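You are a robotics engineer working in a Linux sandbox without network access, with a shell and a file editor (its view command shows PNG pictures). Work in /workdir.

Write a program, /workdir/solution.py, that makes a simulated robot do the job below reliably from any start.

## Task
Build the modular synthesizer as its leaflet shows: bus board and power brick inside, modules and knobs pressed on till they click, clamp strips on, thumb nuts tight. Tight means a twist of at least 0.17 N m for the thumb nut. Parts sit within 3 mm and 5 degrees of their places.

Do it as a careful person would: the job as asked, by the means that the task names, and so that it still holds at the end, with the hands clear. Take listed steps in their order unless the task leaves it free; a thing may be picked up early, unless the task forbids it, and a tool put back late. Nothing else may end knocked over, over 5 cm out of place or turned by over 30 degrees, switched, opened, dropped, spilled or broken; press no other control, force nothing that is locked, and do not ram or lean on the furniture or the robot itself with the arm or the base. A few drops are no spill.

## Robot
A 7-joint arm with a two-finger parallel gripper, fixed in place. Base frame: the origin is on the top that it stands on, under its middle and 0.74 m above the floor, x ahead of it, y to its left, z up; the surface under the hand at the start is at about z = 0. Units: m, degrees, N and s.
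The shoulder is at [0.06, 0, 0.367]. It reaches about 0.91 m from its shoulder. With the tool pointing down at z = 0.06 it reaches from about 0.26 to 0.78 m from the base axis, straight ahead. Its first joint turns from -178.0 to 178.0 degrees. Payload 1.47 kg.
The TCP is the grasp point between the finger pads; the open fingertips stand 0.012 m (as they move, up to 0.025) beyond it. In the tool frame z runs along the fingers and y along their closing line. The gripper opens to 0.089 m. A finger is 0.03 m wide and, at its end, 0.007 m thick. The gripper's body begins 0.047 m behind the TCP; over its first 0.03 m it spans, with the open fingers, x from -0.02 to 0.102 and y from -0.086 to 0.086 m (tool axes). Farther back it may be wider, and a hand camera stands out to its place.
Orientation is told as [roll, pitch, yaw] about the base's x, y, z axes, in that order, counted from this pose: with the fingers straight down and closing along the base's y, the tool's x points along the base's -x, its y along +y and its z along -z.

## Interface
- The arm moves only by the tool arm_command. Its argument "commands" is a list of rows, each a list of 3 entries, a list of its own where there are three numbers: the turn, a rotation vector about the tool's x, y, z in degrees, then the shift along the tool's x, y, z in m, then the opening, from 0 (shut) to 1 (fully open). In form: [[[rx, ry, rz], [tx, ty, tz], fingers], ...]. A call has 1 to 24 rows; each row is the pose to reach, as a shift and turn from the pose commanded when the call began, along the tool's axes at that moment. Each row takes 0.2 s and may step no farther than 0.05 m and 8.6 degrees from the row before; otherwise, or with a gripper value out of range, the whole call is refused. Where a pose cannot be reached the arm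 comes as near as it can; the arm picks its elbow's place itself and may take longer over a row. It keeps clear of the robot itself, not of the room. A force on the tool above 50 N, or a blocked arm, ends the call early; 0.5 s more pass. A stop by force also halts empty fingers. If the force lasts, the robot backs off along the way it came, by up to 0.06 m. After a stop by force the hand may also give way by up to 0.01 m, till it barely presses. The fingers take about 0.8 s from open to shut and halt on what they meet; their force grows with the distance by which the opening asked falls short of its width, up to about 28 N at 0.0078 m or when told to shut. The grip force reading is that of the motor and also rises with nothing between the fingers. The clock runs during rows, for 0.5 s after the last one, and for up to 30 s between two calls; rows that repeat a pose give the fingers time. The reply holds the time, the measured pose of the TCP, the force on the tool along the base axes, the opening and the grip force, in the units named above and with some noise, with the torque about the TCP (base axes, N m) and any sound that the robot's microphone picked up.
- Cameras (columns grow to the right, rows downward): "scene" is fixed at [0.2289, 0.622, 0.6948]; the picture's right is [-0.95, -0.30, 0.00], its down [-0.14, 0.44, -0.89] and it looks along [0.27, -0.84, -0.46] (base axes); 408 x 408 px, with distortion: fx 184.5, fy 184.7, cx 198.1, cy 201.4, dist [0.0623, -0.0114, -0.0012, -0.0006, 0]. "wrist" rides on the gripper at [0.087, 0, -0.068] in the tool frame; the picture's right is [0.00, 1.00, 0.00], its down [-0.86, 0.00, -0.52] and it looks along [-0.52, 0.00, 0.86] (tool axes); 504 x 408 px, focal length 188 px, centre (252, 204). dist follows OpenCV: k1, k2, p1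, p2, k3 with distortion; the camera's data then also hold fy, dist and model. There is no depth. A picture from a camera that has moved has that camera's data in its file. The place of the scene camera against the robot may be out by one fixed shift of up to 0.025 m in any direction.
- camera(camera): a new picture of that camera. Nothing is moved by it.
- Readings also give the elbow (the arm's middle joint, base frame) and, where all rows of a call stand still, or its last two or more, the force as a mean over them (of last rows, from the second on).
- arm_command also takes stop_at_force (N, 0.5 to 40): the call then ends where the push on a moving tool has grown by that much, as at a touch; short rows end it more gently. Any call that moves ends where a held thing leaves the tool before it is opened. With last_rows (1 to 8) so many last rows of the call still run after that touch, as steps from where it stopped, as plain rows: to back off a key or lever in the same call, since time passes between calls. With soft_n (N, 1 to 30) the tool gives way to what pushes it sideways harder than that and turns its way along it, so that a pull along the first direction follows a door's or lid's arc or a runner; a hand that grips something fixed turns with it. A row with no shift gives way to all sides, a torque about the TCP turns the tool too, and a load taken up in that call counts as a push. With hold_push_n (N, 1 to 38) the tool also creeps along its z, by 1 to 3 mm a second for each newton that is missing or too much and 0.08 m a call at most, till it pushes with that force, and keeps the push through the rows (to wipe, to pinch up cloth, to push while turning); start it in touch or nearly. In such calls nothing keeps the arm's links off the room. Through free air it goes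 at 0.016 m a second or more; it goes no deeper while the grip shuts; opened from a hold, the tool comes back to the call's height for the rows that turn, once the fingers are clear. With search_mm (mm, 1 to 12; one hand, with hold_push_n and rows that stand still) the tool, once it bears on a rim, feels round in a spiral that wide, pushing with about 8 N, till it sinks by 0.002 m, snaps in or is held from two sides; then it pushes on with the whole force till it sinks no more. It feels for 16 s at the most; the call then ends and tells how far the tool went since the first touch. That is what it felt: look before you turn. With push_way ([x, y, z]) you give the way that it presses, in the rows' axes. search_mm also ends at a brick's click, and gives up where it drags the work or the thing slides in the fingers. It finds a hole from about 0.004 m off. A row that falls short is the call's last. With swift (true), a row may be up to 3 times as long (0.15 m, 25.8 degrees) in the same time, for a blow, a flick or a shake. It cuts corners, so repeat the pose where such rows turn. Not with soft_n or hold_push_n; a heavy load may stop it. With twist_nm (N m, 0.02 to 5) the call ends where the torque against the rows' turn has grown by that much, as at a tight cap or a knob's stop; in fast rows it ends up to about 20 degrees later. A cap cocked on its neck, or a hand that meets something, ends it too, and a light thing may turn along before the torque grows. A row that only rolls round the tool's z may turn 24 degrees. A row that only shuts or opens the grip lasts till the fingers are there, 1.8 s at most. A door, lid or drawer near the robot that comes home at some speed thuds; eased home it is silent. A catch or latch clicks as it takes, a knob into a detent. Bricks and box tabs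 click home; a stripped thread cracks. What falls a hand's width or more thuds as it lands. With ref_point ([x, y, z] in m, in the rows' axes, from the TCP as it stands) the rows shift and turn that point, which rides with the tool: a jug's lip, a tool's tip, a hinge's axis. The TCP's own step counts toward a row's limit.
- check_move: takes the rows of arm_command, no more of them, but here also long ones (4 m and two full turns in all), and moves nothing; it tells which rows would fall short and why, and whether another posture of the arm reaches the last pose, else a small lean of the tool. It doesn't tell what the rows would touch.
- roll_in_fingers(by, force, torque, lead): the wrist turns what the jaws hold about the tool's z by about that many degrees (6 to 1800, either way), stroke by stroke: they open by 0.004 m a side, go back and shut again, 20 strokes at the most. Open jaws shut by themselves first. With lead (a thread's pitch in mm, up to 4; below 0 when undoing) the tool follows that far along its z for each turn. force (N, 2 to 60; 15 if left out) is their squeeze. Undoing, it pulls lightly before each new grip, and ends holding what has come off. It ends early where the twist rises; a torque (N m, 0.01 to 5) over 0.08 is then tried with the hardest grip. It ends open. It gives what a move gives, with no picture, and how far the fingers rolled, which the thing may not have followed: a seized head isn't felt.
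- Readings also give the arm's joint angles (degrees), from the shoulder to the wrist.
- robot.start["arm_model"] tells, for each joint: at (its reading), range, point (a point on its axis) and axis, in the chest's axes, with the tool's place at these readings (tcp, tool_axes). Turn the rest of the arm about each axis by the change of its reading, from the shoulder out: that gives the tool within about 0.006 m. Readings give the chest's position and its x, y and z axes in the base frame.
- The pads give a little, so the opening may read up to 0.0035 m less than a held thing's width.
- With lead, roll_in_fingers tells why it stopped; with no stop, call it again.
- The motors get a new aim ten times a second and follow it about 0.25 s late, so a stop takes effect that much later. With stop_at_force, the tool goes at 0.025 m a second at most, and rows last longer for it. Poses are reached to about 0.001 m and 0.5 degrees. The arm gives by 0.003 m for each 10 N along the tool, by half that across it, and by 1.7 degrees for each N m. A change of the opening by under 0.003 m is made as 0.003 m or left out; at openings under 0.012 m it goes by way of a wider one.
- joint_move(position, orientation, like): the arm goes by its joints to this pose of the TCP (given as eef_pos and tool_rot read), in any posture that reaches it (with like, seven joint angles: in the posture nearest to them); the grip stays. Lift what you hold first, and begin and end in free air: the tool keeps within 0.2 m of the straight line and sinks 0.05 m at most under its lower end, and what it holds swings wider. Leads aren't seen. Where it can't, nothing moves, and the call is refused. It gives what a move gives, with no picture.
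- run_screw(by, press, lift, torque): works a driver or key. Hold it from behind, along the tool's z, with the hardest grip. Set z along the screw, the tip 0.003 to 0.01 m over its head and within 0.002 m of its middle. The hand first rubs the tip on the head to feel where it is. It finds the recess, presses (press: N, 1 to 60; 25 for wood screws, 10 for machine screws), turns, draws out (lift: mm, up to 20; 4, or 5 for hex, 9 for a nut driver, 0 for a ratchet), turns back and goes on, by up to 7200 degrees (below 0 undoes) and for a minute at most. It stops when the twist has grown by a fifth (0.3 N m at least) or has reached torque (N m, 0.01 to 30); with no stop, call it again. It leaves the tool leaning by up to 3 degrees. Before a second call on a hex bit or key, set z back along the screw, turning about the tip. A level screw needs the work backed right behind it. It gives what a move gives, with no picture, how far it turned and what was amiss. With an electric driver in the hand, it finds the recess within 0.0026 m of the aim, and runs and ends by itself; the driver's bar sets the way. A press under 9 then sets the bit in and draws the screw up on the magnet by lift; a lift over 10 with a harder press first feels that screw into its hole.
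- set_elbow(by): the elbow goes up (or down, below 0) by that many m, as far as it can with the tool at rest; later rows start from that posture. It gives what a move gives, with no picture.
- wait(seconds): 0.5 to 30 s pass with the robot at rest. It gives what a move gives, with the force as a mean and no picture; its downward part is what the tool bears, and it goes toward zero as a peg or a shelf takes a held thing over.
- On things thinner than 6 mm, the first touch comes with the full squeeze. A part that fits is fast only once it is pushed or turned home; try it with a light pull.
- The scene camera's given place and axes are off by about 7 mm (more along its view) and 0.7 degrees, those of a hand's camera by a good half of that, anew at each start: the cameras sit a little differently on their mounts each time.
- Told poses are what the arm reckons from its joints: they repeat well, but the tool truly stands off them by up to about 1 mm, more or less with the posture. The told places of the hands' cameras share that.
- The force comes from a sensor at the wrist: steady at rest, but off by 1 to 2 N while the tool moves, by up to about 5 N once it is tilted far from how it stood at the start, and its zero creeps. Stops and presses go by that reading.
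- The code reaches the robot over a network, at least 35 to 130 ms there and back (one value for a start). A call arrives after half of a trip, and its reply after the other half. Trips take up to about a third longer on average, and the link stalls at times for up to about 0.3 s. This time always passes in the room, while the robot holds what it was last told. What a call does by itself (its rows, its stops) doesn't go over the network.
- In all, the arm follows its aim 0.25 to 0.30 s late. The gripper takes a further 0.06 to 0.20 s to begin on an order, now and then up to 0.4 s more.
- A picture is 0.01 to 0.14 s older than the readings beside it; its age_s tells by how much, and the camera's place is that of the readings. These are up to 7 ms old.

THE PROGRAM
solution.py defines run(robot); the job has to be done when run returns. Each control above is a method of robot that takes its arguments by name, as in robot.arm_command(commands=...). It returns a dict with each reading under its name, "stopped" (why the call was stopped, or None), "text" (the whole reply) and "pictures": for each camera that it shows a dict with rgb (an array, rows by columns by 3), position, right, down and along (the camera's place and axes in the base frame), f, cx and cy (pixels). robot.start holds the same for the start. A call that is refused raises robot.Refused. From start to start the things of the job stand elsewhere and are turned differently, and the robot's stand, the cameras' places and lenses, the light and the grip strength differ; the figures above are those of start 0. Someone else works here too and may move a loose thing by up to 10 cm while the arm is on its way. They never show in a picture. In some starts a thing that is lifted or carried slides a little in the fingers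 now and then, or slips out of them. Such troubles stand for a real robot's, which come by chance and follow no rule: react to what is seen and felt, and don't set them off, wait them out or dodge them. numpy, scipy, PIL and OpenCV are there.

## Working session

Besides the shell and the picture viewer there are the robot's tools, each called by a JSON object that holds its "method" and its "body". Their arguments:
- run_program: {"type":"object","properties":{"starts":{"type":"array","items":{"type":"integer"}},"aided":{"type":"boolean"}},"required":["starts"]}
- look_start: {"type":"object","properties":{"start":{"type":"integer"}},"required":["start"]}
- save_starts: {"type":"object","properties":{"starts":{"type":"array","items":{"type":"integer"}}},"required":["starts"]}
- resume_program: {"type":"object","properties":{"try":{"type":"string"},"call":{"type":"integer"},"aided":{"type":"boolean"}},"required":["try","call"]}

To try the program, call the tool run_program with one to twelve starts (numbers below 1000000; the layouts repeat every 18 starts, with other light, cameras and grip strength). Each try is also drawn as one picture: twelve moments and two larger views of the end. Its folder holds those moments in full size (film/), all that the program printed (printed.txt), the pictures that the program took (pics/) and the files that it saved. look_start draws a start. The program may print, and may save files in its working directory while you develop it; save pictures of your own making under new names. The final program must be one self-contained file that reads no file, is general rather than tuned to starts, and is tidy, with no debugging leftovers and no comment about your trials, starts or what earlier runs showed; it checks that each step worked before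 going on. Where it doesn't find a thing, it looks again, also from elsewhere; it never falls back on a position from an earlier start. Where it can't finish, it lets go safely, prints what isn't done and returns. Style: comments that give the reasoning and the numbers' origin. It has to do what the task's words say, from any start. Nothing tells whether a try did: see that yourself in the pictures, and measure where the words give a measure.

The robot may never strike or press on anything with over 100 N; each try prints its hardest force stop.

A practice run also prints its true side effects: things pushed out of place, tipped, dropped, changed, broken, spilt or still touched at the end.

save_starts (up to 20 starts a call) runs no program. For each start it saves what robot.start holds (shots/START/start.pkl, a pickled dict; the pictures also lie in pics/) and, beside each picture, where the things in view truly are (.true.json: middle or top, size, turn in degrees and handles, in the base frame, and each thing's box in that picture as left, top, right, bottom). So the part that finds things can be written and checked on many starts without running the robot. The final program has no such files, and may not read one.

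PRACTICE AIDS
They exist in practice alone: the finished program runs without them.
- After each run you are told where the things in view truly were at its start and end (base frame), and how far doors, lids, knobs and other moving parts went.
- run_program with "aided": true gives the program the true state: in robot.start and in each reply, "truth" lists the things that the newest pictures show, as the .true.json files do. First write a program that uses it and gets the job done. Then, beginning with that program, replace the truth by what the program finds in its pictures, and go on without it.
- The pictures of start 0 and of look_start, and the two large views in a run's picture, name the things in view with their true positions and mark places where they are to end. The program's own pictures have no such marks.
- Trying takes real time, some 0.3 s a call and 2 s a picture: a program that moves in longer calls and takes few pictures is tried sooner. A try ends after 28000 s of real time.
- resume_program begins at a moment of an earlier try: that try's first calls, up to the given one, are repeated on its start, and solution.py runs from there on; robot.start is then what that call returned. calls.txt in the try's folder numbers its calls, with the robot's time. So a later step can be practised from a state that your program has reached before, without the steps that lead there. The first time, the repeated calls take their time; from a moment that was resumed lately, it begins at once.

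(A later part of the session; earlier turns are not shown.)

```bash
cd /workdir && wc -l dev/src/*.py && cat dev/build.sh && cat dev/src/50_job.py
```

```text
   123 dev/src/10_head.py
   256 dev/src/20_arm.py
   438 dev/src/30_vision.py
   219 dev/src/40_parts.py
   409 dev/src/45_scene.py
   502 dev/src/50_job.py
  1947 total
#!/bin/bash
# build.sh [dev|final] [extra file]
cd /workdir; cat dev/src/*.py > solution.py; [ "$1" != final ] && cat dev/hooks.py $2 >> solution.py; python3 -m py_compile solution.py && wc -l solution.py


# ----------------------------------------------------------------------------------------------
# The job
# ----------------------------------------------------------------------------------------------

STANDOFF = shift(z=-32)     # back along the tool from a grasp: the fingers are above any handle
LEANS = (0, 10, -10, 18, -18, 25, -25, 32, -32, 39, -39, 46, -46, 55, 67, 79, 90)
STEEP_LEANS = (50, 55, 45, 60, -30, -25, 0)     # to turn a fallen part; beyond -32 the camera meets the table
STEEPEST = 62               # at this lean the gripper's body is about to meet the table
MARGINS = ((1.5, 10), (0.3, 6))     # room round the hand and play between the jaws: as a rule, and if need be
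RELEASE = 5.0               # how much wider than a part the jaws open to let it go
THREAD_PITCH = 1.0          # of the M6 studs
TWISTS = (0.24, 0.24, 0.22, 0.2)    # N m; the task asks for 0.17, and a weak grip slips not far above that
TRIES = 14                  # a part that lies on its head needs three even if all goes well

# A hold taken with a lean: the tool's pose in the part's frame, and the openings before and after.
Grasp = namedtuple("Grasp", "tool opening width poor")


def grasp_of(hold, lean, play):
    """A leaning finger leads with one corner: that stays at the hold's depth, and it moves toward
    the middle of the handle as the lean grows."""
    slant = np.radians(lean)
    ahead = turn(z=hold.heading)[:3, 0] * np.cos(slant) * lean / 50
    tips = hold.spot + FINGER_HALF_WIDTH * (abs(np.sin(slant)) * UP + ahead)
    tool = shift(*tips) @ hand(hold.heading, lean) @ shift(z=-tip_reach(hold.width))
    return Grasp(tool, hold.width + play, hold.width, hold.poor)


def suits(shape, grasp):
    """Whether the open fingers clear the part; or, if it is round, cover 3 mm of it where it has the hold's width."""
    if shape.symmetry:
        return clearance(grasp.tool, gripper_blocks(grasp.opening), np.eye(4), shape.bulk) >= 0
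    frame, _, low, high, _ = min(shape.barrels, key=lambda barrel: abs(2 * barrel[1] - grasp.width))
    x, _, z = apply(inv(grasp.tool) @ frame, np.arange(low + 0.5, high)[:, None] * UP).T
    return np.sum((np.abs(x) < FINGER_HALF_WIDTH) & (z < tip_reach(grasp.width))) >= 3


def set_down(shape, tool, opening):
    """The lie and the pose in which a held thing is left on a table at the origin, so that it or a
    finger just touches. `tool` is told in the thing's frame. A fallen one is turned a step toward
    upright, if the hand can lean that far and leaves it only a short way to drop. A tumbled one is
    turned till the hand leans by 55 degrees; the last 35 it falls by itself."""
    lies, righting = shape.part.lies, shape.righting
    if shape.tilts:
        righting = turn(*max(tilt_of(tool @ DOWN) - 55, 0) * unit(np.cross(UP, tool[:3, 2])))
    for lie, T in [(lies[lies.index(shape) - 1], righting)] * (shape is not shape.part) + [(shape, np.eye(4))]:
        T = shift(*-apply(T, shape.height / 2 * UP)) @ T
        T = shift(z=-min(lowest(T, shape.bulk), lowest(T @ tool, gripper_blocks(opening)))) @ T
        if lie is shape or lowest(T, shape.bulk) < 8 and tilt_of(T @ tool @ DOWN) < STEEPEST:
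            return lie, T


class Builder:
    def __init__(self, robot):
        self.arm = Arm(robot)
        self.scene = Scene(self.arm)
        self.grasp = None       # the grasp on the arm's load
        self.vacated = []       # the parts that were taken up with a good hold, as they lay

    # -- planning

    def best_of(self, places, tool, blocks, least, others=None, calm=(True, False)):
        """Of the places for a part, the one where the hand's blocks at `tool` on it have the most room and
        the easiest wrist; None if it has less room than `least` or no reach at each of them.
        `calm` tells which kinds of posture to try, and in which order."""
        kin, options = self.arm.kin, []
        for place in places:
            T = place @ tool
            room = self.scene.room(T, blocks, others, least)
            if room > least and tilt_of(T @ DOWN) < STEEPEST:
                hidden = self.scene.hidden(apply(place, 10 * UP), T @ STANDOFF)
                options.append((abs(kin.roll(T)) / 45 - min(room, 5) + 6 * hidden, place))
        for kind, (_, place) in product(calm, sorted(options, key=lambda option: option[0])):
            T = place @ tool
            if kin.reaches(T) and kin.is_calm(T) == kind and kin.reaches(T @ STANDOFF):
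                return place
        return None

    def grasps(self, shape, place, others, turning, margins=MARGINS):
        """Ways to take a thing at this place, best first: its pose as taken, the grasp, and the
        room that is asked for the hand. If `turning`, only those fit to set it down less fallen."""
        def awkward(way):
            lean, hold, calm = way
            slant = round(tilt_of(place @ hand(hold.heading, lean) @ DOWN))
            return max(abs(lean), slant - 5) + hold.poor + 16 * (not calm)

        if not shape.symmetry and tilt_of(place) < 1:       # so that some of its spins lie square to the case
            place = shift(*place[:3, 3]) @ turn(z=yaw_of(self.scene.case.pose))
        ways = product(STEEP_LEANS if turning else LEANS, shape.holds, (True, False))
        for (least, play), (lean, hold, calm) in product(margins, ways if turning else sorted(ways, key=awkward)):
            grasp = grasp_of(hold, lean, play)
            if suits(shape, grasp) and not (turning and set_down(shape, grasp.tool, hold.width + RELEASE)[0] is shape):
                origins = [place @ spin for spin in shape.spins()]
                origin = self.best_of(origins, grasp.tool, gripper_blocks(grasp.opening, play), least, others, [calm])
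                if origin is not None:
                    yield origin, grasp, least

    def plans(self, thing, seat):
        """Ways to move the thing, best first: its pose as taken, the grasp, and the turn with
        which it goes into the seat. That is None where it has to be set down and taken anew."""
        shape, target = thing.shape, self.scene.seat_pose(seat)
        places = [target @ spin for spin in shape.spins() if shape is seat.shape]
        others = self.scene.besides(thing)
        makeshifts = []
        for turning in [True] * (shape is not seat.shape and not shape.tilts) + [False]:
            for origin, grasp, least in self.grasps(shape, thing.pose, others, turning):
                blocks = gripper_blocks(grasp.width + RELEASE)
                place = self.best_of(places * (not grasp.poor), grasp.tool, blocks, least, others)
                if place is None:
                    makeshifts.append((origin, grasp, None))
                else:
                    yield origin, grasp, inv(target) @ place
        yield from makeshifts

    def ease(self, shape, place, others):
        """How well a thing could be taken at this place: 0 not at all, 1 with a poor hold, 2 with a good one."""
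        if self.scene.room(shift(z=3) @ place, shape.bulk, others) > -1:
            for _, grasp, _ in self.grasps(shape, place, others, False, MARGINS[:1]):
                return 1 if grasp.poor else 2
        return 0

    def slides(self, thing):
        """Ways to slide a thing that leaves the fingers no room to where it does: the tool's pose
        with shut fingertips on the thing's top, and the shift. Where none leads to a good hold, those
        come first that lead to a poor one, and then those that tend to roll it upright."""
        scene, shape, others = self.scene, thing.shape, self.scene.besides(thing)
        # A nut or knob is mostly hemmed in by the case's walls and handles, so it is slid along those.
        square = turn(z=yaw_of(scene.case.pose if shape.barrels else thing.pose))
        top = shift(*apply(thing.pose, shape.height / 2 * UP)[:2], -lowest(DOWN @ thing.pose, shape.bulk)) @ square
        touches = [top @ turn(z=yaw) @ shift(aside, 0, tip_reach(0)) @ hand(0)
                   for aside in (0, 6, -6, 12, -12) for yaw in range(0, 360, 15)]
        raised = shift(z=3) @ thing.pose
        tightest, makeshifts = min(scene.room(raised, shape.bulk, others) - 1, 0), []
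        for heading in (0, 180, 90, 270, 45, 135, 225, 315):
            for distance in (12, 20, 30, 45, 60):
                way = shift(*distance * (top @ turn(z=heading))[:3, 0])
                free = (T for T in touches if all(scene.room(end, gripper_blocks(0), others) > 1
                                                  and self.arm.kin.reaches(end) for end in (T, way @ T)))
                touch = next(free, None)
                if touch is None or scene.room(way @ raised, shape.bulk, others) < tightest:
                    break
                ease = self.ease(shape, way @ thing.pose, others)
                if ease == 2:
                    yield touch, way
                    break
                makeshifts.append(((-ease, way[:3, 3] @ thing.pose[:3, 2] - distance / 10), touch, way))
        for _, touch, way in sorted(makeshifts, key=lambda makeshift: makeshift[0]):
            yield touch, way

    # -- taking and carrying

    def take(self, thing, origin, grasp):
        """Closes the jaws on a thing. False if what they hold on the case turns out to be fast."""
        arm, scene, shape = self.arm, self.scene, thing.shape
        thing.pose = origin
        arm.opening = grasp.opening
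        if not arm.travel(origin @ grasp.tool @ STANDOFF):
            raise Trouble(f"the hand did not get over the {shape.name}")
        # Close to the case the camera may be unable to see it once more. If it has been found
        # at this place again and again, it is this last look that errs.
        if scene.hidden(thing.centre, arm.tool) < 0.3:
            found = scene.confirm(thing, scene.snap()) and thing.shape is shape
            if not found or gap(thing.pose, origin)[0] > 8 or gap(thing.pose, origin)[1] > 12:
                if scene.visited(thing) < 4:
                    raise Trouble(f"the {shape.name} is not where it was")
                thing.shape, thing.pose = shape, origin
        goal, unloaded = thing.pose @ grasp.tool, arm.force[2]
        arm.through([goal @ STANDOFF, goal @ shift(z=-18), goal, goal], (48, 48, 3, 3), stop_at_force=4)
        if gap(arm.tool, goal)[0] < 2.5:
            if arm.stopped:     # closing lengthens the fingers by up to 2 mm
                arm.through([arm.aim @ shift(z=-2)])
            arm.grip(0)
        if abs(arm.width - grasp.width) > 2.5:
            arm.grip(grasp.opening)
            arm.through([arm.aim @ STANDOFF])
            scene.lose(thing)
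            raise Trouble(f"the fingers did not get hold of the {shape.name}")
        # The jaws centre and square the part; how it stands between them is what was seen.
        seen = inv(arm.tool) @ thing.pose @ grasp.tool
        scene.loose.remove(thing)
        self.grasp, arm.load = grasp, Thing(shape, shift(seen[0, 3], 0, seen[2, 3]) @ inv(grasp.tool))
        arm.clicks = 0
        return scene.floor_under(thing.centre) < CASE_FLOOR or self.pull() > unloaded - 4.5

    def slide(self, thing, touch, way):
        """The pads grip far better than the bench does, so a light push on its top takes a thing along."""
        arm = self.arm
        arm.opening = 0
        if arm.travel(touch @ STANDOFF) and arm.lower(touch, 12, 15):
            arm.send([arm.aim] * 3, hold_push_n=4)
            arm.through([way @ arm.aim], 3, hold_push_n=4)
            thing.pose = way @ thing.pose
        arm.through([arm.aim @ STANDOFF])
        self.scene.lose(thing)

    def pull(self):
        """The upward force at a light pull on the load: the arm gives by 3 mm at 10 N, and no part weighs 3 N."""
        arm = self.arm
        arm.through([shift(z=3) @ arm.aim] * 3)
        force = arm.force[2]
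        arm.through([shift(z=-3) @ arm.aim])
        return force

    def check_load(self, before):
        """Notices a load that has left the fingers since the tool was at `before`. The stop comes
        late, so the load is to be looked for some 50 mm back along the way."""
        arm, load = self.arm, self.arm.load
        if arm.width < self.grasp.width - 3:
            arm.load = None
            back = (before - arm.tool)[:2, 3]
            below = shift(*unit(back) * min(norm(back), 50)) @ levelled(arm.tool @ load.pose)
            self.scene.lose(Thing(load.shape.part, at_height(below, self.scene.floor_under(below[:3, 3]))))
            raise Trouble(f"the {load.shape.name} slipped out of the fingers")

    def measure_load(self, view):
        """Finds how the load now stands in the fingers. One picture does not tell a shift along the
        line of sight, so the load is taken to have slid straight down, and a long one to have swung."""
        arm, load = self.arm, self.arm.load
        T = arm.tool @ load.pose
        pivot = levelled(inv(load.pose) @ shift(z=tip_reach(arm.width) - 5) @ DOWN)
        options = [(fit([view], load.shape, T, (0.5, 0.2, 0.3, 0.2, 0.5, 0.3), 2, pivot), 0.06)]
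        slips = ((2, 0.7, 0.03), (2, 8, 0)) if load.shape.radius > 50 else ((0.5, 0.5, 0.03),)
        for sunk, (aside, swing, bonus) in product((0, 4, 8), slips):
            slack = (aside, 0.3, 3, 0.3, swing, 0.5)
            options.append((fit([view], load.shape, shift(z=-sunk) @ T, slack, 4, pivot), bonus))
        # The less a fit assumes, the likelier it is.
        T = max(options, key=lambda option: view.support(load.shape, option[0]) + option[1])[0]
        load.pose = inv(arm.tool) @ T
        return view.behind([(T, load.shape.bulk)])

    def carry(self, place):
        """Carries the load over this place. True if it got there."""
        arm, before = self.arm, self.arm.tool
        arrived = arm.travel(arm.overhead(place @ inv(arm.load.pose)))
        if not arrived:     # empty jaws need a moment to shut
            arm.send([arm.aim] * 4)
        self.check_load(before)
        return arrived

    def aim_at(self, seat, spin):
        """Carries the load over the seat and measures both there. Gives the tool's pose for the seat."""
        arm, scene = self.arm, self.scene
        for _ in range(6):
            if self.carry(scene.seat_pose(seat, seat.proud) @ spin) and scene.track_case(self.measure_load(scene.snap())):
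                goal = scene.seat_pose(seat, seat.proud) @ spin @ inv(arm.load.pose)
                if gap(goal, arm.tool)[1] < 3:
                    return goal
        raise Trouble(f"the {seat.shape.name} could not be brought over its seat")

    def let_go(self):
        """Opens and backs off. Gives the thing as it was left."""
        arm = self.arm
        thing = Thing(arm.load.shape, arm.tool @ arm.load.pose)
        arm.grip(self.grasp.width + RELEASE)
        arm.load = None
        self.scene.lose(thing)
        arm.through([arm.aim @ STANDOFF] * 2)
        return thing

    def put(self, seat, spin):
        """Sets the load into the seat. It is in if it comes to rest well down its guides. A nut or
        knob that stops early bears on the end of its stud or shaft, and is felt onto it. A nut has
        so short a way down its stud that the height alone does not tell, so it is always felt."""
        arm = self.arm
        for attempt in range(4):
            goal = self.aim_at(seat, spin)
            touched = arm.lower(goal, seat.guided + 9, 6)
            early = arm.tool[2, 3] - goal[2, 3]
            doubtful = seat.shape is NUT or early > 1.5 and (attempt or seat.shape is KNOB)
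            if touched and doubtful and early < seat.guided + 5:
                arm.send([arm.aim] * 4, hold_push_n=8, search_mm=4, push_way=(-UP @ arm.aim[:3, :3]).tolist())
            self.check_load(goal)
            if touched and arm.tool[2, 3] - goal[2, 3] < min(seat.guided / 2, 4):
                return self.let_go()
        raise Trouble(f"the {seat.shape.name} does not go into its seat")

    def bare_places(self):
        """Poses for the load on bare spots round the case where it can also be taken up again. A plain
        top is under 0.08 rough, the lines of the mat are under 0.14, and things are mostly over 0.25.
        Where the load or its like was taken from is nearly as good as a plain top; for an upright nut it is
        better, as brass shows best on the dark tray and the rim keeps it from rolling away."""
        arm, scene, shape = self.arm, self.scene, self.arm.load.shape
        tool, opening = inv(arm.load.pose), self.grasp.width + RELEASE
        lie, left = set_down(shape, tool, opening)
        turns = [turn(z=yaw) for yaw in range(0, 360, 90 if shape.radius > 30 else 45)]
        spots = [grounded(scene.bench @ shift(x, y)) for x in range(-260, 301, 40) for y in range(-160, 201, 40)]
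        # The hand leans most freely in the middle of the arm's reach, and away from the leaflets.
        spots.sort(key=lambda T: abs(arm.kin.polar(T)[0] - 470) + gap(T, arm.tool)[0]
                   + 3 * max((inv(scene.bench) @ T)[1, 3] - 120, 0))

        def plain(least, most):
            return ([spot @ way for way in turns if least <= scene.roughness(spot @ way, lie) < most] for spot in spots)

        former = ([T @ way for way in turns[::2]] for part, T in self.vacated
                  if part is shape.part and scene.room(shift(z=3) @ T, part.bulk) > 0)
        best = (former, plain(0, 0.08)) if lie is NUT else (plain(0, 0.08), former)
        for group in chain(*best, plain(0.08, 0.14), plain(0.14, 0.25)):
            places = [shift(z=0.5) @ T @ left for T in group if any(self.grasps(lie, T, None, lie is not lie.part))]
            place = self.best_of(places, tool, gripper_blocks(opening), 0)
            if place is not None:
                yield place

    def park(self):
        """Sets the load down where it can be taken anew. An early touch shows that a spot is taken,
        unless it comes as early at the next spot: then the load hangs lower than was thought."""
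        arm, expected = self.arm, 0
        for place in islice(self.bare_places(), 4):
            goal = place @ inv(arm.load.pose)
            if self.carry(place):
                arm.right_elbow(goal)
                arm.lower(goal, 15 + 25 * (arm.load.shape is not arm.load.shape.part), 5)
                self.check_load(goal)
                early = arm.tool[2, 3] - goal[2, 3]
                if early < 7 or abs(early - expected) < 3:
                    return self.let_go()
                expected = early
        raise Trouble("there is no free spot")

    # -- taking a part home

    def upright_over(self, place, tool, opening):
        places = [levelled(place) @ turn(z=yaw) for yaw in range(0, 360, 15)]
        place = self.best_of(places, tool, gripper_blocks(opening), -np.inf)
        if place is None:       # the reach is judged with a margin, so the arm may get there all the same
            place = min(places, key=lambda T: abs(self.arm.kin.roll(T @ tool)))
        return place @ tool

    def press(self, seat):
        """Pushes on the part's top with shut fingertips, harder and harder till it clicks; held by
        its sides it would slip first."""
        arm, scene = self.arm, self.scene
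        if arm.clicks:      # it has gone home already
            return
        top = scene.seat_pose(seat, seat.proud + seat.shape.height)
        goal = self.upright_over(top, shift(z=tip_reach(0)) @ hand(0), 0)
        if gap(at_height(goal, arm.aim[2, 3]), arm.aim)[0] < 3 and tilt_of(arm.aim @ DOWN) < 1.5:
            goal = shift(*goal[:3, 3]) @ pose(levelled(arm.aim @ DOWN)[:3, :3]) @ DOWN
        else:
            arm.travel(shift(z=15) @ goal)
        arm.grip(0)
        if not arm.lower(goal, 5, 4) or arm.tool[2, 3] > goal[2, 3] + 3:
            arm.through([shift(z=25) @ arm.aim])
            raise Trouble(f"the {seat.shape.name} does not stand at the height of its seat")
        for force in (15, 23, 30, 38):
            if not arm.clicks:
                arm.send([arm.aim] * 7, hold_push_n=force)
        for _ in range(3):      # each mm adds 3.3 N, and push fits take up to 45 N
            if not arm.clicks and not arm.stopped:
                arm.send([shift(z=-1) @ arm.aim] * 3)
        arm.through([shift(z=40) @ arm.aim])
        if not arm.clicks:
            raise Trouble(f"the {seat.shape.name} did not click")

    def straddle(self, seat, grasp):
        """Brings the open, upright hand down round a nut on its stud."""
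        arm, scene = self.arm, self.scene
        arm.opening = grasp.opening
        for _ in range(3):
            goal = self.upright_over(scene.seat_pose(seat), grasp.tool, grasp.opening)
            on_case = inv(scene.case.pose) @ goal
            if arm.travel(goal @ STANDOFF) and scene.track_case(scene.snap()):
                goal = scene.case.pose @ on_case
                if arm.through([goal @ STANDOFF, goal, goal], stop_at_force=4):
                    return
                arm.through([arm.aim @ STANDOFF])
        raise Trouble("the fingers did not get down to the nut")

    def tighten(self, seat):
        """Spins the nut down its six turns of thread, half a turn at a time, and twists it tight.
        Plain rows keep to the stud's axis more closely than roll_in_fingers, which is therefore left
        only the last twist. With its tips 6 mm over the strip the hand holds the nut's head all the way."""
        arm, scene = self.arm, self.scene
        grasp = grasp_of(Hold((0, 0, 6), 0, 24), 0, 8)
        for twist in TWISTS:
            self.straddle(seat, grasp)
            arm.roll(-88, grasp.opening)
            for _ in range(14):
                if not (arm.roll(176, 0, twist_nm=0.1) and arm.roll(-176, grasp.opening)):
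                    break
            reply = arm.call("roll_in_fingers", by=540, torque=twist, lead=THREAD_PITCH)
            arm.grip(grasp.opening)
            arm.through([arm.aim @ STANDOFF] * 2)
            if "torque" in str(reply["stopped"]):
                break
        else:
            raise Trouble("the nut does not come tight")
        if not scene.sits(seat, scene.snap()):
            raise Trouble("the nut is tight but not down on the strip")

    # -- the whole

    def bring(self, seat, choice):
        """Gets a part into the seat, by another plan for each choice. Gives the thing as it was
        left there, or None if it first had to be moved to where it can be taken to suit the seat."""
        arm, scene = self.arm, self.scene
        place = scene.seat_pose(seat)
        thing = scene.locate(seat.shape, place[:3, 3])
        plans = list(islice(self.plans(thing, seat), choice + 1))
        if not plans or choice % 2 and plans[-1][1].poor:
            for touch, way in list(islice(self.slides(thing), choice // 2 + 1))[-1:]:
                self.slide(thing, touch, way)
                return None
        if not plans:
            raise Trouble(f"there is no way to take the {seat.shape.name}")
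        origin, grasp, spin = plans[-1]
        if not self.take(thing, origin, grasp):
            left = self.let_go()
            seats = [other for other in SEATS
                     if other.shape is thing.shape and gap(thing.pose, scene.seat_pose(other))[0] < other.proud + 5]
            if seat in seats:       # it is home already
                arm.clicks += 1
                return left
            if seats:
                left.view = thing.view
                scene.visits += [left.centre] * TRIES
            raise Trouble(f"what was taken for a loose {seat.shape.name} is fast")
        if spin is None:
            self.park()
            return None
        if tilt_of(thing.pose) < 1 and thing.pose[2, 3] < REST_HEIGHT + 3:
            self.vacated.append((thing.shape, levelled(thing.pose)))
        left = self.put(seat, spin)
        if not scene.sits(seat, scene.snap(), seat.proud):
            raise Trouble(f"the {seat.shape.name} is not seen in its seat")
        return left

    def finish(self, seat, thing):
        scene = self.scene
        scene.loose.remove(thing)       # the hand is to go for it, not to keep clear of it
        try:
            if seat.finish:
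                getattr(self, seat.finish)(seat)
        except Trouble:
            scene.lose(thing)
            raise
        scene.set_built(scene.built + [seat])

    def install(self, seat):
        """Fills one seat. After any trouble it starts over from what the camera shows."""
        troubles = 0
        for _ in range(TRIES):
            try:
                if self.arm.load:
                    self.park()
                thing = self.bring(seat, troubles // 2)
                if thing:
                    self.finish(seat, thing)
                    return
            except Trouble as trouble:
                troubles += 1
                print(f"Once more: {trouble}.")
        raise Trouble(f"the {seat.shape.name} could not be fitted")

    def review(self, seats):
        """Looks the case over, and counts as loose again what is no longer in its seat."""
        scene = self.scene
        view = scene.look(scene.case.centre, 190, yaw_of(scene.case.pose))
        for seat in seats:
            if seat in scene.built and not scene.sits(seat, view):
                scene.set_built([other for other in scene.built if other is not seat])
                scene.lose(Thing(seat.shape, scene.seat_pose(seat)))

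    def build(self):
        scene = self.scene
        scene.find_case()
        scene.survey(list(dict.fromkeys(seat.shape for seat in SEATS)), NEAR_BY)
        for step in STEPS:
            if step[0].shape is NUT:    # by now the rest is bare, and from now on parts may roll onto it
                scene.overview(IN_FRONT, [REST])
            for _ in range(3):
                for seat in step:
                    if seat not in scene.built:
                        self.install(seat)
                self.review(step)
                if all(seat in scene.built for seat in step):
                    break
            else:
                raise Trouble("a part does not stay in its seat")

    def retire(self):
        """Sets down what is still held and takes the hand clear."""
        arm = self.arm
        if arm.load:
            with suppress(Trouble):
                self.park()
        if arm.load:
            arm.lower(shift(z=-lowest(arm.aim @ arm.load.pose, arm.load.shape.bulk)) @ arm.aim, TRAVEL_HEIGHT, 4)
            self.let_go()
        arm.through([arm.overhead(arm.aim, 2 * TRAVEL_HEIGHT)])


def run(robot):
    builder = Builder(robot)
    for action in (builder.build, builder.retire):
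        try:
            action()
        except Trouble as trouble:
            print(f"Stopped: {trouble}.")
    left = [seat.shape.name for seat in SEATS if seat not in builder.scene.built]
    print("Not fitted: " + ", ".join(left) if left else "The synthesizer is built.")
```

```bash
cd /workdir && cat dev/src/10_head.py dev/src/20_arm.py
```

```text
"""Builds the modular synthesizer in the order of its leaflet.

All finding is done with the hand camera: wire models of the things are matched to the edges in
its pictures. Each part is looked at from two sides, taken, looked at again in the hand together
with the case, lowered till it touches, and checked by its height and by one more picture."""
from collections import namedtuple
from contextlib import suppress
from copy import copy
from functools import cached_property
from itertools import chain, islice, product

import cv2
import numpy as np
from scipy.optimize import least_squares
from scipy.spatial.transform import Rotation

MM = 1e-3
UP = np.array([0.0, 0.0, 1.0])


class Trouble(Exception):
    """A step did not work out; the caller may look again and repeat it."""


# ----------------------------------------------------------------------------------------------
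# Poses are 4 x 4 matrices, blocks are pairs of corners. Lengths are in mm, angles in degrees.
# ----------------------------------------------------------------------------------------------

def pose(axes=np.eye(3), place=(0, 0, 0)):
    T = np.eye(4)
    T[:3, :3], T[:3, 3] = axes, place
    return T


def shift(x=0.0, y=0.0, z=0.0):
    return pose(place=(x, y, z))


def turn(x=0.0, y=0.0, z=0.0):
    return pose(Rotation.from_rotvec([x, y, z], degrees=True).as_matrix())


def nudge(change):
    return shift(*change[:3]) @ turn(*change[3:])


def inv(T):
    return pose(T[:3, :3].T, -T[:3, :3].T @ T[:3, 3])


def apply(T, points):
    return np.asarray(points, float) @ T[:3, :3].T + T[:3, 3]


def turn_of(T):
    return Rotation.from_matrix(T[:3, :3]).as_rotvec(degrees=True)


def yaw_of(T):
    return np.degrees(np.arctan2(T[1, 0], T[0, 0]))


def tilt_of(T):
    return np.degrees(np.arccos(np.clip(T[2, 2], -1, 1)))


def wrap(angle):
    return (angle + 180) % 360 - 180


def norm(v):
    return np.linalg.norm(v, axis=-1)


def unit(v):
    return v / np.maximum(norm(v), 1e-9)[..., None]


def gap(A, B):
    """Distance and angle between two poses."""
    return norm(A[:3, 3] - B[:3, 3]), norm(turn_of(inv(A) @ B))


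def at_height(T, z):
    return shift(z=z - T[2, 3]) @ T


def levelled(T):
    return shift(*T[:3, 3]) @ turn(z=yaw_of(T))


def grounded(T):
    return at_height(levelled(T), 0)


def box(x, y, z):
    """A block as its least and greatest corner. A single number stands for plus and minus that."""
    return np.array([(-v, v) if np.isscalar(v) else sorted(v) for v in (x, y, z)], float).T


def lowest(T, blocks):
    return T[2, 3] + (blocks * T[2, :3]).min(1).sum(1).min()


def blocked(eye, points, blocks):
    """Which points lie behind one of the blocks, seen from the eye."""
    if not len(blocks):
        return np.zeros(len(points), bool)
    ray = (points - eye)[:, None, None, :]
    t = (np.asarray(blocks) - eye) / np.where(np.abs(ray) < 1e-9, 1e-9, ray)
    enter, leave = t.min(2).max(2), t.max(2).min(2)
    return ((enter < leave) & (enter < 1) & (leave > 0)).any(1)


def clearance(A, blocks_a, B, blocks_b):
    """The room between two sets of blocks, by separating axes; below zero where they overlap."""
    T = inv(A) @ B
    R = T[:3, :3]
    axes = np.r_[np.eye(3), R.T, np.cross(np.eye(3)[:, None], R.T[None]).reshape(9, 3)]
    axes = unit(axes[norm(axes) > 0.01])
    between = apply(T, blocks_b.mean(1))[None] - blocks_a.mean(1)[:, None]
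    reach = (np.ptp(blocks_a, axis=1) @ np.abs(axes).T)[:, None] + np.ptp(blocks_b, axis=1) @ np.abs(axes @ R).T
    return (np.abs(between @ axes.T) - reach / 2).max(2).min()


# ----------------------------------------------------------------------------------------------
# The arm
# ----------------------------------------------------------------------------------------------

DOWN = turn(y=180)          # the tool's axes at roll = pitch = yaw = 0
FULL_OPENING = 89.0
FINGER_HALF_WIDTH = 15.0
TRAVEL_HEIGHT = 88.0        # the highest thing on the way is a nut just set on its stud, 77 mm
CAREFUL = 7.0               # a row's length down among the things; in longer ones the tool strays from the line
STAND = np.array([box((-150, 132), 146, (0, 102)), box((-10, 130), 70, (0, 450))])      # and the column on it


def tip_reach(width):
    """How far the fingertips stand beyond the TCP: they swing on 55 mm links, from 12 mm
    when open to 25 mm when nearly shut."""
    return np.sqrt(55.0 ** 2 - (width / 2 - 9.0) ** 2) - 30.0


def hand(heading, lean=0.0):
    """The tool pointing down with its camera on the side `heading`, leaning about the jaws'
    closing line so that the fingers point `lean` degrees toward the camera's side."""
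    return turn(z=heading + 180) @ DOWN @ turn(y=lean)


def gripper_blocks(width, stroke=0.0):
    """The gripper's bulk in the tool frame, with what the jaws sweep as they close by `stroke`. A finger
    is 7 mm thick at its end and gains 0.3 mm for each mm up to its knuckle. The last block is the camera."""
    tip, half = tip_reach(width), width / 2
    blocks = [box(39, 60, (-260, -47))]
    for side in (-1, 1):
        for start, end, thickness in ((0, 7, 9), (7, 16, 11.5), (16, 36, 17), (36, 50, 26), (50, 85, 42)):
            across = side * (half - stroke / 2), side * (half + thickness)
            blocks.append(box(FINGER_HALF_WIDTH, across, (tip - end, tip - start)))
    return np.array(blocks + [box((39, 102), 45, (-100, -47))])


class Kinematics:
    """The chain of joints told in robot.start, to judge reach and to pick postures."""

    def __init__(self, start):
        model = start["arm_model"]
        chest = pose(np.array(start["chest axes"]).T, np.array(start["chest position"]) / MM)
        self.zero = np.radians(model["at"])
        self.limits = np.radians(model["range"])
        self.points = apply(chest, np.array(model["point"]) / MM)
        self.axes = unit(np.array(model["axis"]) @ chest[:3, :3].T)
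        axes = Rotation.from_matrix(np.array(model["tool_axes"]).T).as_matrix()
        self.tool = chest @ pose(axes, np.array(model["tcp"]) / MM)

    def polar(self, T):
        """Distance and bearing of a pose from the first joint's axis."""
        x, y = T[:2, 3] - self.points[0, :2]
        return np.hypot(x, y), np.degrees(np.arctan2(y, x))

    def roll(self, T):
        """About the last joint's angle at T; it is zero with the camera on the outer side."""
        return wrap(self.polar(T)[1] - yaw_of(T))

    def forward(self, q):
        T, points, axes = np.eye(4), [], []
        turns = Rotation.from_rotvec(self.axes * (q - self.zero)[:, None]).as_matrix()
        for R, point, axis in zip(turns, self.points, self.axes):
            points.append(apply(T, point))
            axes.append(T[:3, :3] @ axis)
            T = T @ pose(R, point - R @ point)
        return T @ self.tool, np.array(points), np.array(axes)

    def posture(self, T):
        """Joint angles for T with the elbow up. None where a joint would be near its end, or the
        wrist, which is some 80 mm thick, below the travel height."""
        low, high = self.limits[:, 0] + np.radians(6), self.limits[:, 1] - np.radians(6)
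        low[3] = np.radians(14)     # straighter than this the elbow gains under 5 mm and locks up
        low[4], high[4] = np.radians([-95, 95])     # the wrist cannot flip over on a straight way
        q = np.radians([self.polar(T)[1], 15, 0, 110, 0, 55, self.roll(T)])
        mobility = np.array([1, 1, 0.3, 1, 1, 1, 1])    # joint 3 would swing the elbow sideways
        lever = 300.0                                    # mm per radian, to weigh turns with shifts
        for _ in range(30):
            tool, points, axes = self.forward(q)
            error = np.r_[T[:3, 3] - tool[:3, 3], lever * np.radians(turn_of(T @ inv(tool)))]
            if norm(error) < 0.3:
                return np.degrees(q) if points[5, 2] > TRAVEL_HEIGHT + 40 else None
            J = np.r_[np.cross(axes, tool[:3, 3] - points).T, lever * axes.T] * mobility
            step = mobility * (J.T @ np.linalg.solve(J @ J.T + 25 * np.eye(6), error))
            q = np.clip(q + step * min(1, 0.3 / np.abs(step).max()), low, high)
        return None

    def reaches(self, T):
        """The arm refuses poses in which its gripper, reckoned some 145 mm wide, meets its stand."""
        return clearance(T, gripper_blocks(62), np.eye(4), STAND) > 0 and self.posture(T) is not None

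    def is_calm(self, T):
        """Leaning sideways with a nearly straight wrist, the arm tends to swing its elbow right round."""
        twist, bend = np.abs(self.posture(T)[4:6])
        return twist < 35 or bend > 20

    def eased(self, T, by):
        """T moved toward the middle of the arm's reach."""
        distance, bearing = self.polar(T)
        return shift(*turn(z=bearing)[:3, 0] * by * np.sign(450 - distance)) @ T

    def raised(self, T, by):
        """T higher up, and eased as far as that takes."""
        options = [shift(z=by) @ self.eased(T, aside) for aside in range(0, 90, 10)]
        return next(filter(self.reaches, options), options[0])


class Arm:
    """Moves the tool to poses in the base frame and keeps the newest readings."""

    def __init__(self, robot):
        self.robot = robot
        self.kin = Kinematics(robot.start)
        self.opening = FULL_OPENING
        self.load = None        # what is held: a Thing whose pose is in the tool frame
        self.clicks = 0
        self.short = False      # whether the last rows fell short for want of reach
        self._read(robot.start)

    def _read(self, reply):
        axes = Rotation.from_euler("xyz", reply["tool_rot"], degrees=True).as_matrix()
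        self.tool = pose(axes, np.array(reply["eef_pos"]) / MM) @ DOWN
        self.aim = self.tool
        self.width = reply["width"] / MM
        self.force = np.array(reply["ft_force"])
        self.joints = np.array(reply["joint angles"])
        self.stopped = bool(reply["stopped"])
        self.clicks += any(word in str(reply.get("heard")) for word in ("snap", "click"))

    def call(self, control, **arguments):
        try:
            reply = getattr(self.robot, control)(**arguments)
        except self.robot.Refused as refusal:
            raise Trouble(f"{control} was refused: {refusal}") from None
        self._read(reply)
        return reply

    def send(self, poses, **options):
        """Rows count from the pose last commanded. That is not told and the readings scatter
        round it by some 0.3 mm, so it is carried along here and only eased toward them."""
        steps = [inv(self.aim) @ T for T in poses]
        rows = [[turn_of(step).round(4).tolist(), (step[:3, 3] * MM).round(6).tolist(),
                 float(min(self.opening / FULL_OPENING, 1))] for step in steps]
        self.call("arm_command", commands=rows, **options)
        distance, angle = gap(self.tool, poses[-1])
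        arrived = distance < 2.5 and angle < 1.5 and not self.stopped
        self.short = not (arrived or self.stopped or "hold_push_n" in options)
        if arrived and "hold_push_n" not in options:
            error = inv(poses[-1]) @ self.tool
            self.aim = poses[-1] @ nudge(0.25 * np.r_[error[:3, 3], turn_of(error)])
        return arrived

    def through(self, goals, steps=48.0, **options):
        """Straight lines through the goals, in rows of these lengths. True if it got to the end."""
        poses = [self.aim]
        for goal, step in zip(goals, np.broadcast_to(steps, len(goals))):
            start = poses[-1]
            way = inv(start) @ goal
            count = int(max(norm(way[:3, 3]) / step, norm(turn_of(way)) / 8.0)) + 1
            poses += [start @ nudge(np.r_[way[:3, 3], turn_of(way)] * (k + 1) / count) for k in range(count)]
        return all(self.send(poses[k:k + 24], **options) for k in range(1, len(poses), 24))

    def grip(self, opening):
        self.opening = opening
        self.send([self.aim] * 2)

    def roll(self, angle, opening, **options):
        """Sets the grip, then turns the tool about its own axis. True if it went all the way."""
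        self.opening = opening
        return self.send([self.aim @ turn(z=part) for part in np.linspace(0, angle, 9)], **options)

    def lower(self, goal, feel, beyond):
        """Comes straight down on the goal and up to `beyond` past it. True if it touched. Over the
        last `feel` mm it goes at 10 mm/s, so that the stop's lag of 0.25 s adds under 10 N."""
        feel = min(feel, max(self.aim[2, 3] - goal[2, 3], 0))
        self.through([at_height(goal, self.aim[2, 3]), shift(z=feel) @ goal, shift(z=-beyond) @ goal],
                     (48, CAREFUL, 2), stop_at_force=4)
        return self.stopped

    def headroom(self, T):
        """How high over the table the hand and its load are at the pose T."""
        low = lowest(T, gripper_blocks(self.opening))
        return min(low, lowest(T @ self.load.pose, self.load.shape.bulk)) if self.load else low

    def overhead(self, T, height=TRAVEL_HEIGHT):
        """T raised, if need be, till the hand and its load are this high over the table."""
        missing = height - self.headroom(T)
        return self.kin.raised(T, missing) if missing > 1 else T

    def glide(self, goal):
        """Up, across and down to the goal. The way across follows a blend of the two postures,
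        so the wrist turns the way round that it can go. True if it got there."""
        start, end = self.overhead(self.aim), self.overhead(goal)
        first, last = self.kin.posture(start), self.kin.posture(end)
        if last is None:
            raise Trouble("a pose is out of reach")
        first = self.joints if first is None else first
        count = int(max(gap(start, end)[0] / 38, np.abs(last - first).max() / 15)) + 1
        way = [start] if gap(start, self.aim)[0] > 1 else []
        for s in np.arange(1, count) / count:
            T = self.kin.forward(np.radians(first + s * (last - first)))[0]
            way.append(at_height(T, start[2, 3] + s * (end[2, 3] - start[2, 3])))
        if gap(end, goal)[0] < 10:
            return self.through(way + [end, goal, goal])
        if not self.through(way + [end]):
            return False
        self.right_elbow(goal)
        return not self.stopped and self.through([goal, goal], CAREFUL, stop_at_force=8)

    def swing(self, goal):
        """Goes by the joints into the elbow-up posture at the goal, high above the table."""
        posture = self.kin.posture(goal)
        if posture is None:
            raise Trouble("a pose is out of reach")
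        angles = Rotation.from_matrix((goal @ DOWN)[:3, :3]).as_euler("xyz", degrees=True)
        self.call("joint_move", position=(goal[:3, 3] * MM).tolist(), orientation=angles.tolist(),
                  like=posture.tolist())

    def hop(self, goal):
        """Swings over the goal. On such a way the tool may sink by 50 mm, and a long load dips."""
        height = TRAVEL_HEIGHT + 50 + (self.load.shape.radius / 3 if self.load else 0)
        self.through([self.overhead(self.aim, height)])
        for _ in range(3):      # an elbow that has swung round meets the column on a straight way up
            if self.short and self.headroom(self.tool) < height - 25:
                self.through([self.kin.eased(self.overhead(self.aim, height), 40)], stop_at_force=4)
        if not self.stopped and self.headroom(self.tool) > height - 25:
            with suppress(Trouble):
                self.swing(self.overhead(goal, height))

    def right_elbow(self, goal):
        """Close to the stand the wrist is nearly straight, and on the way down to a goal there it makes
        wild turns if the elbow is to one side. A hop on the spot puts the elbow upright first."""
        here, upright = self.aim, self.kin.posture(goal)
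        if upright is not None and upright[3] > 162 and abs(self.joints[2] - upright[2]) > 12:
            self.hop(here)
            self.through([here], stop_at_force=8)

    def travel(self, goal):
        """Goes to the goal over all things on the bench. True if it got there. Left to itself the
        elbow drifts sideways, down toward the bench or into a joint's end, and close to the column
        the forearm then meets it. A hop sets that right; a load goes on one only if the arm fell short."""
        upright = self.kin.posture(self.aim)
        drifted = upright is None or np.abs(upright - self.joints)[[0, 2, 4]].max() > 40
        distance = self.kin.polar(goal)[0]
        far = gap(self.aim, goal)[0] > (30 if distance < 280 else 100)
        first = drifted and self.short or (drifted or distance < 170) and far and not self.load
        self.stopped = False
        for by_joints in (first, True):
            if by_joints:
                self.hop(goal)
            if not self.stopped and self.glide(goal):
                return True
            if self.stopped:
                break
        return False
```

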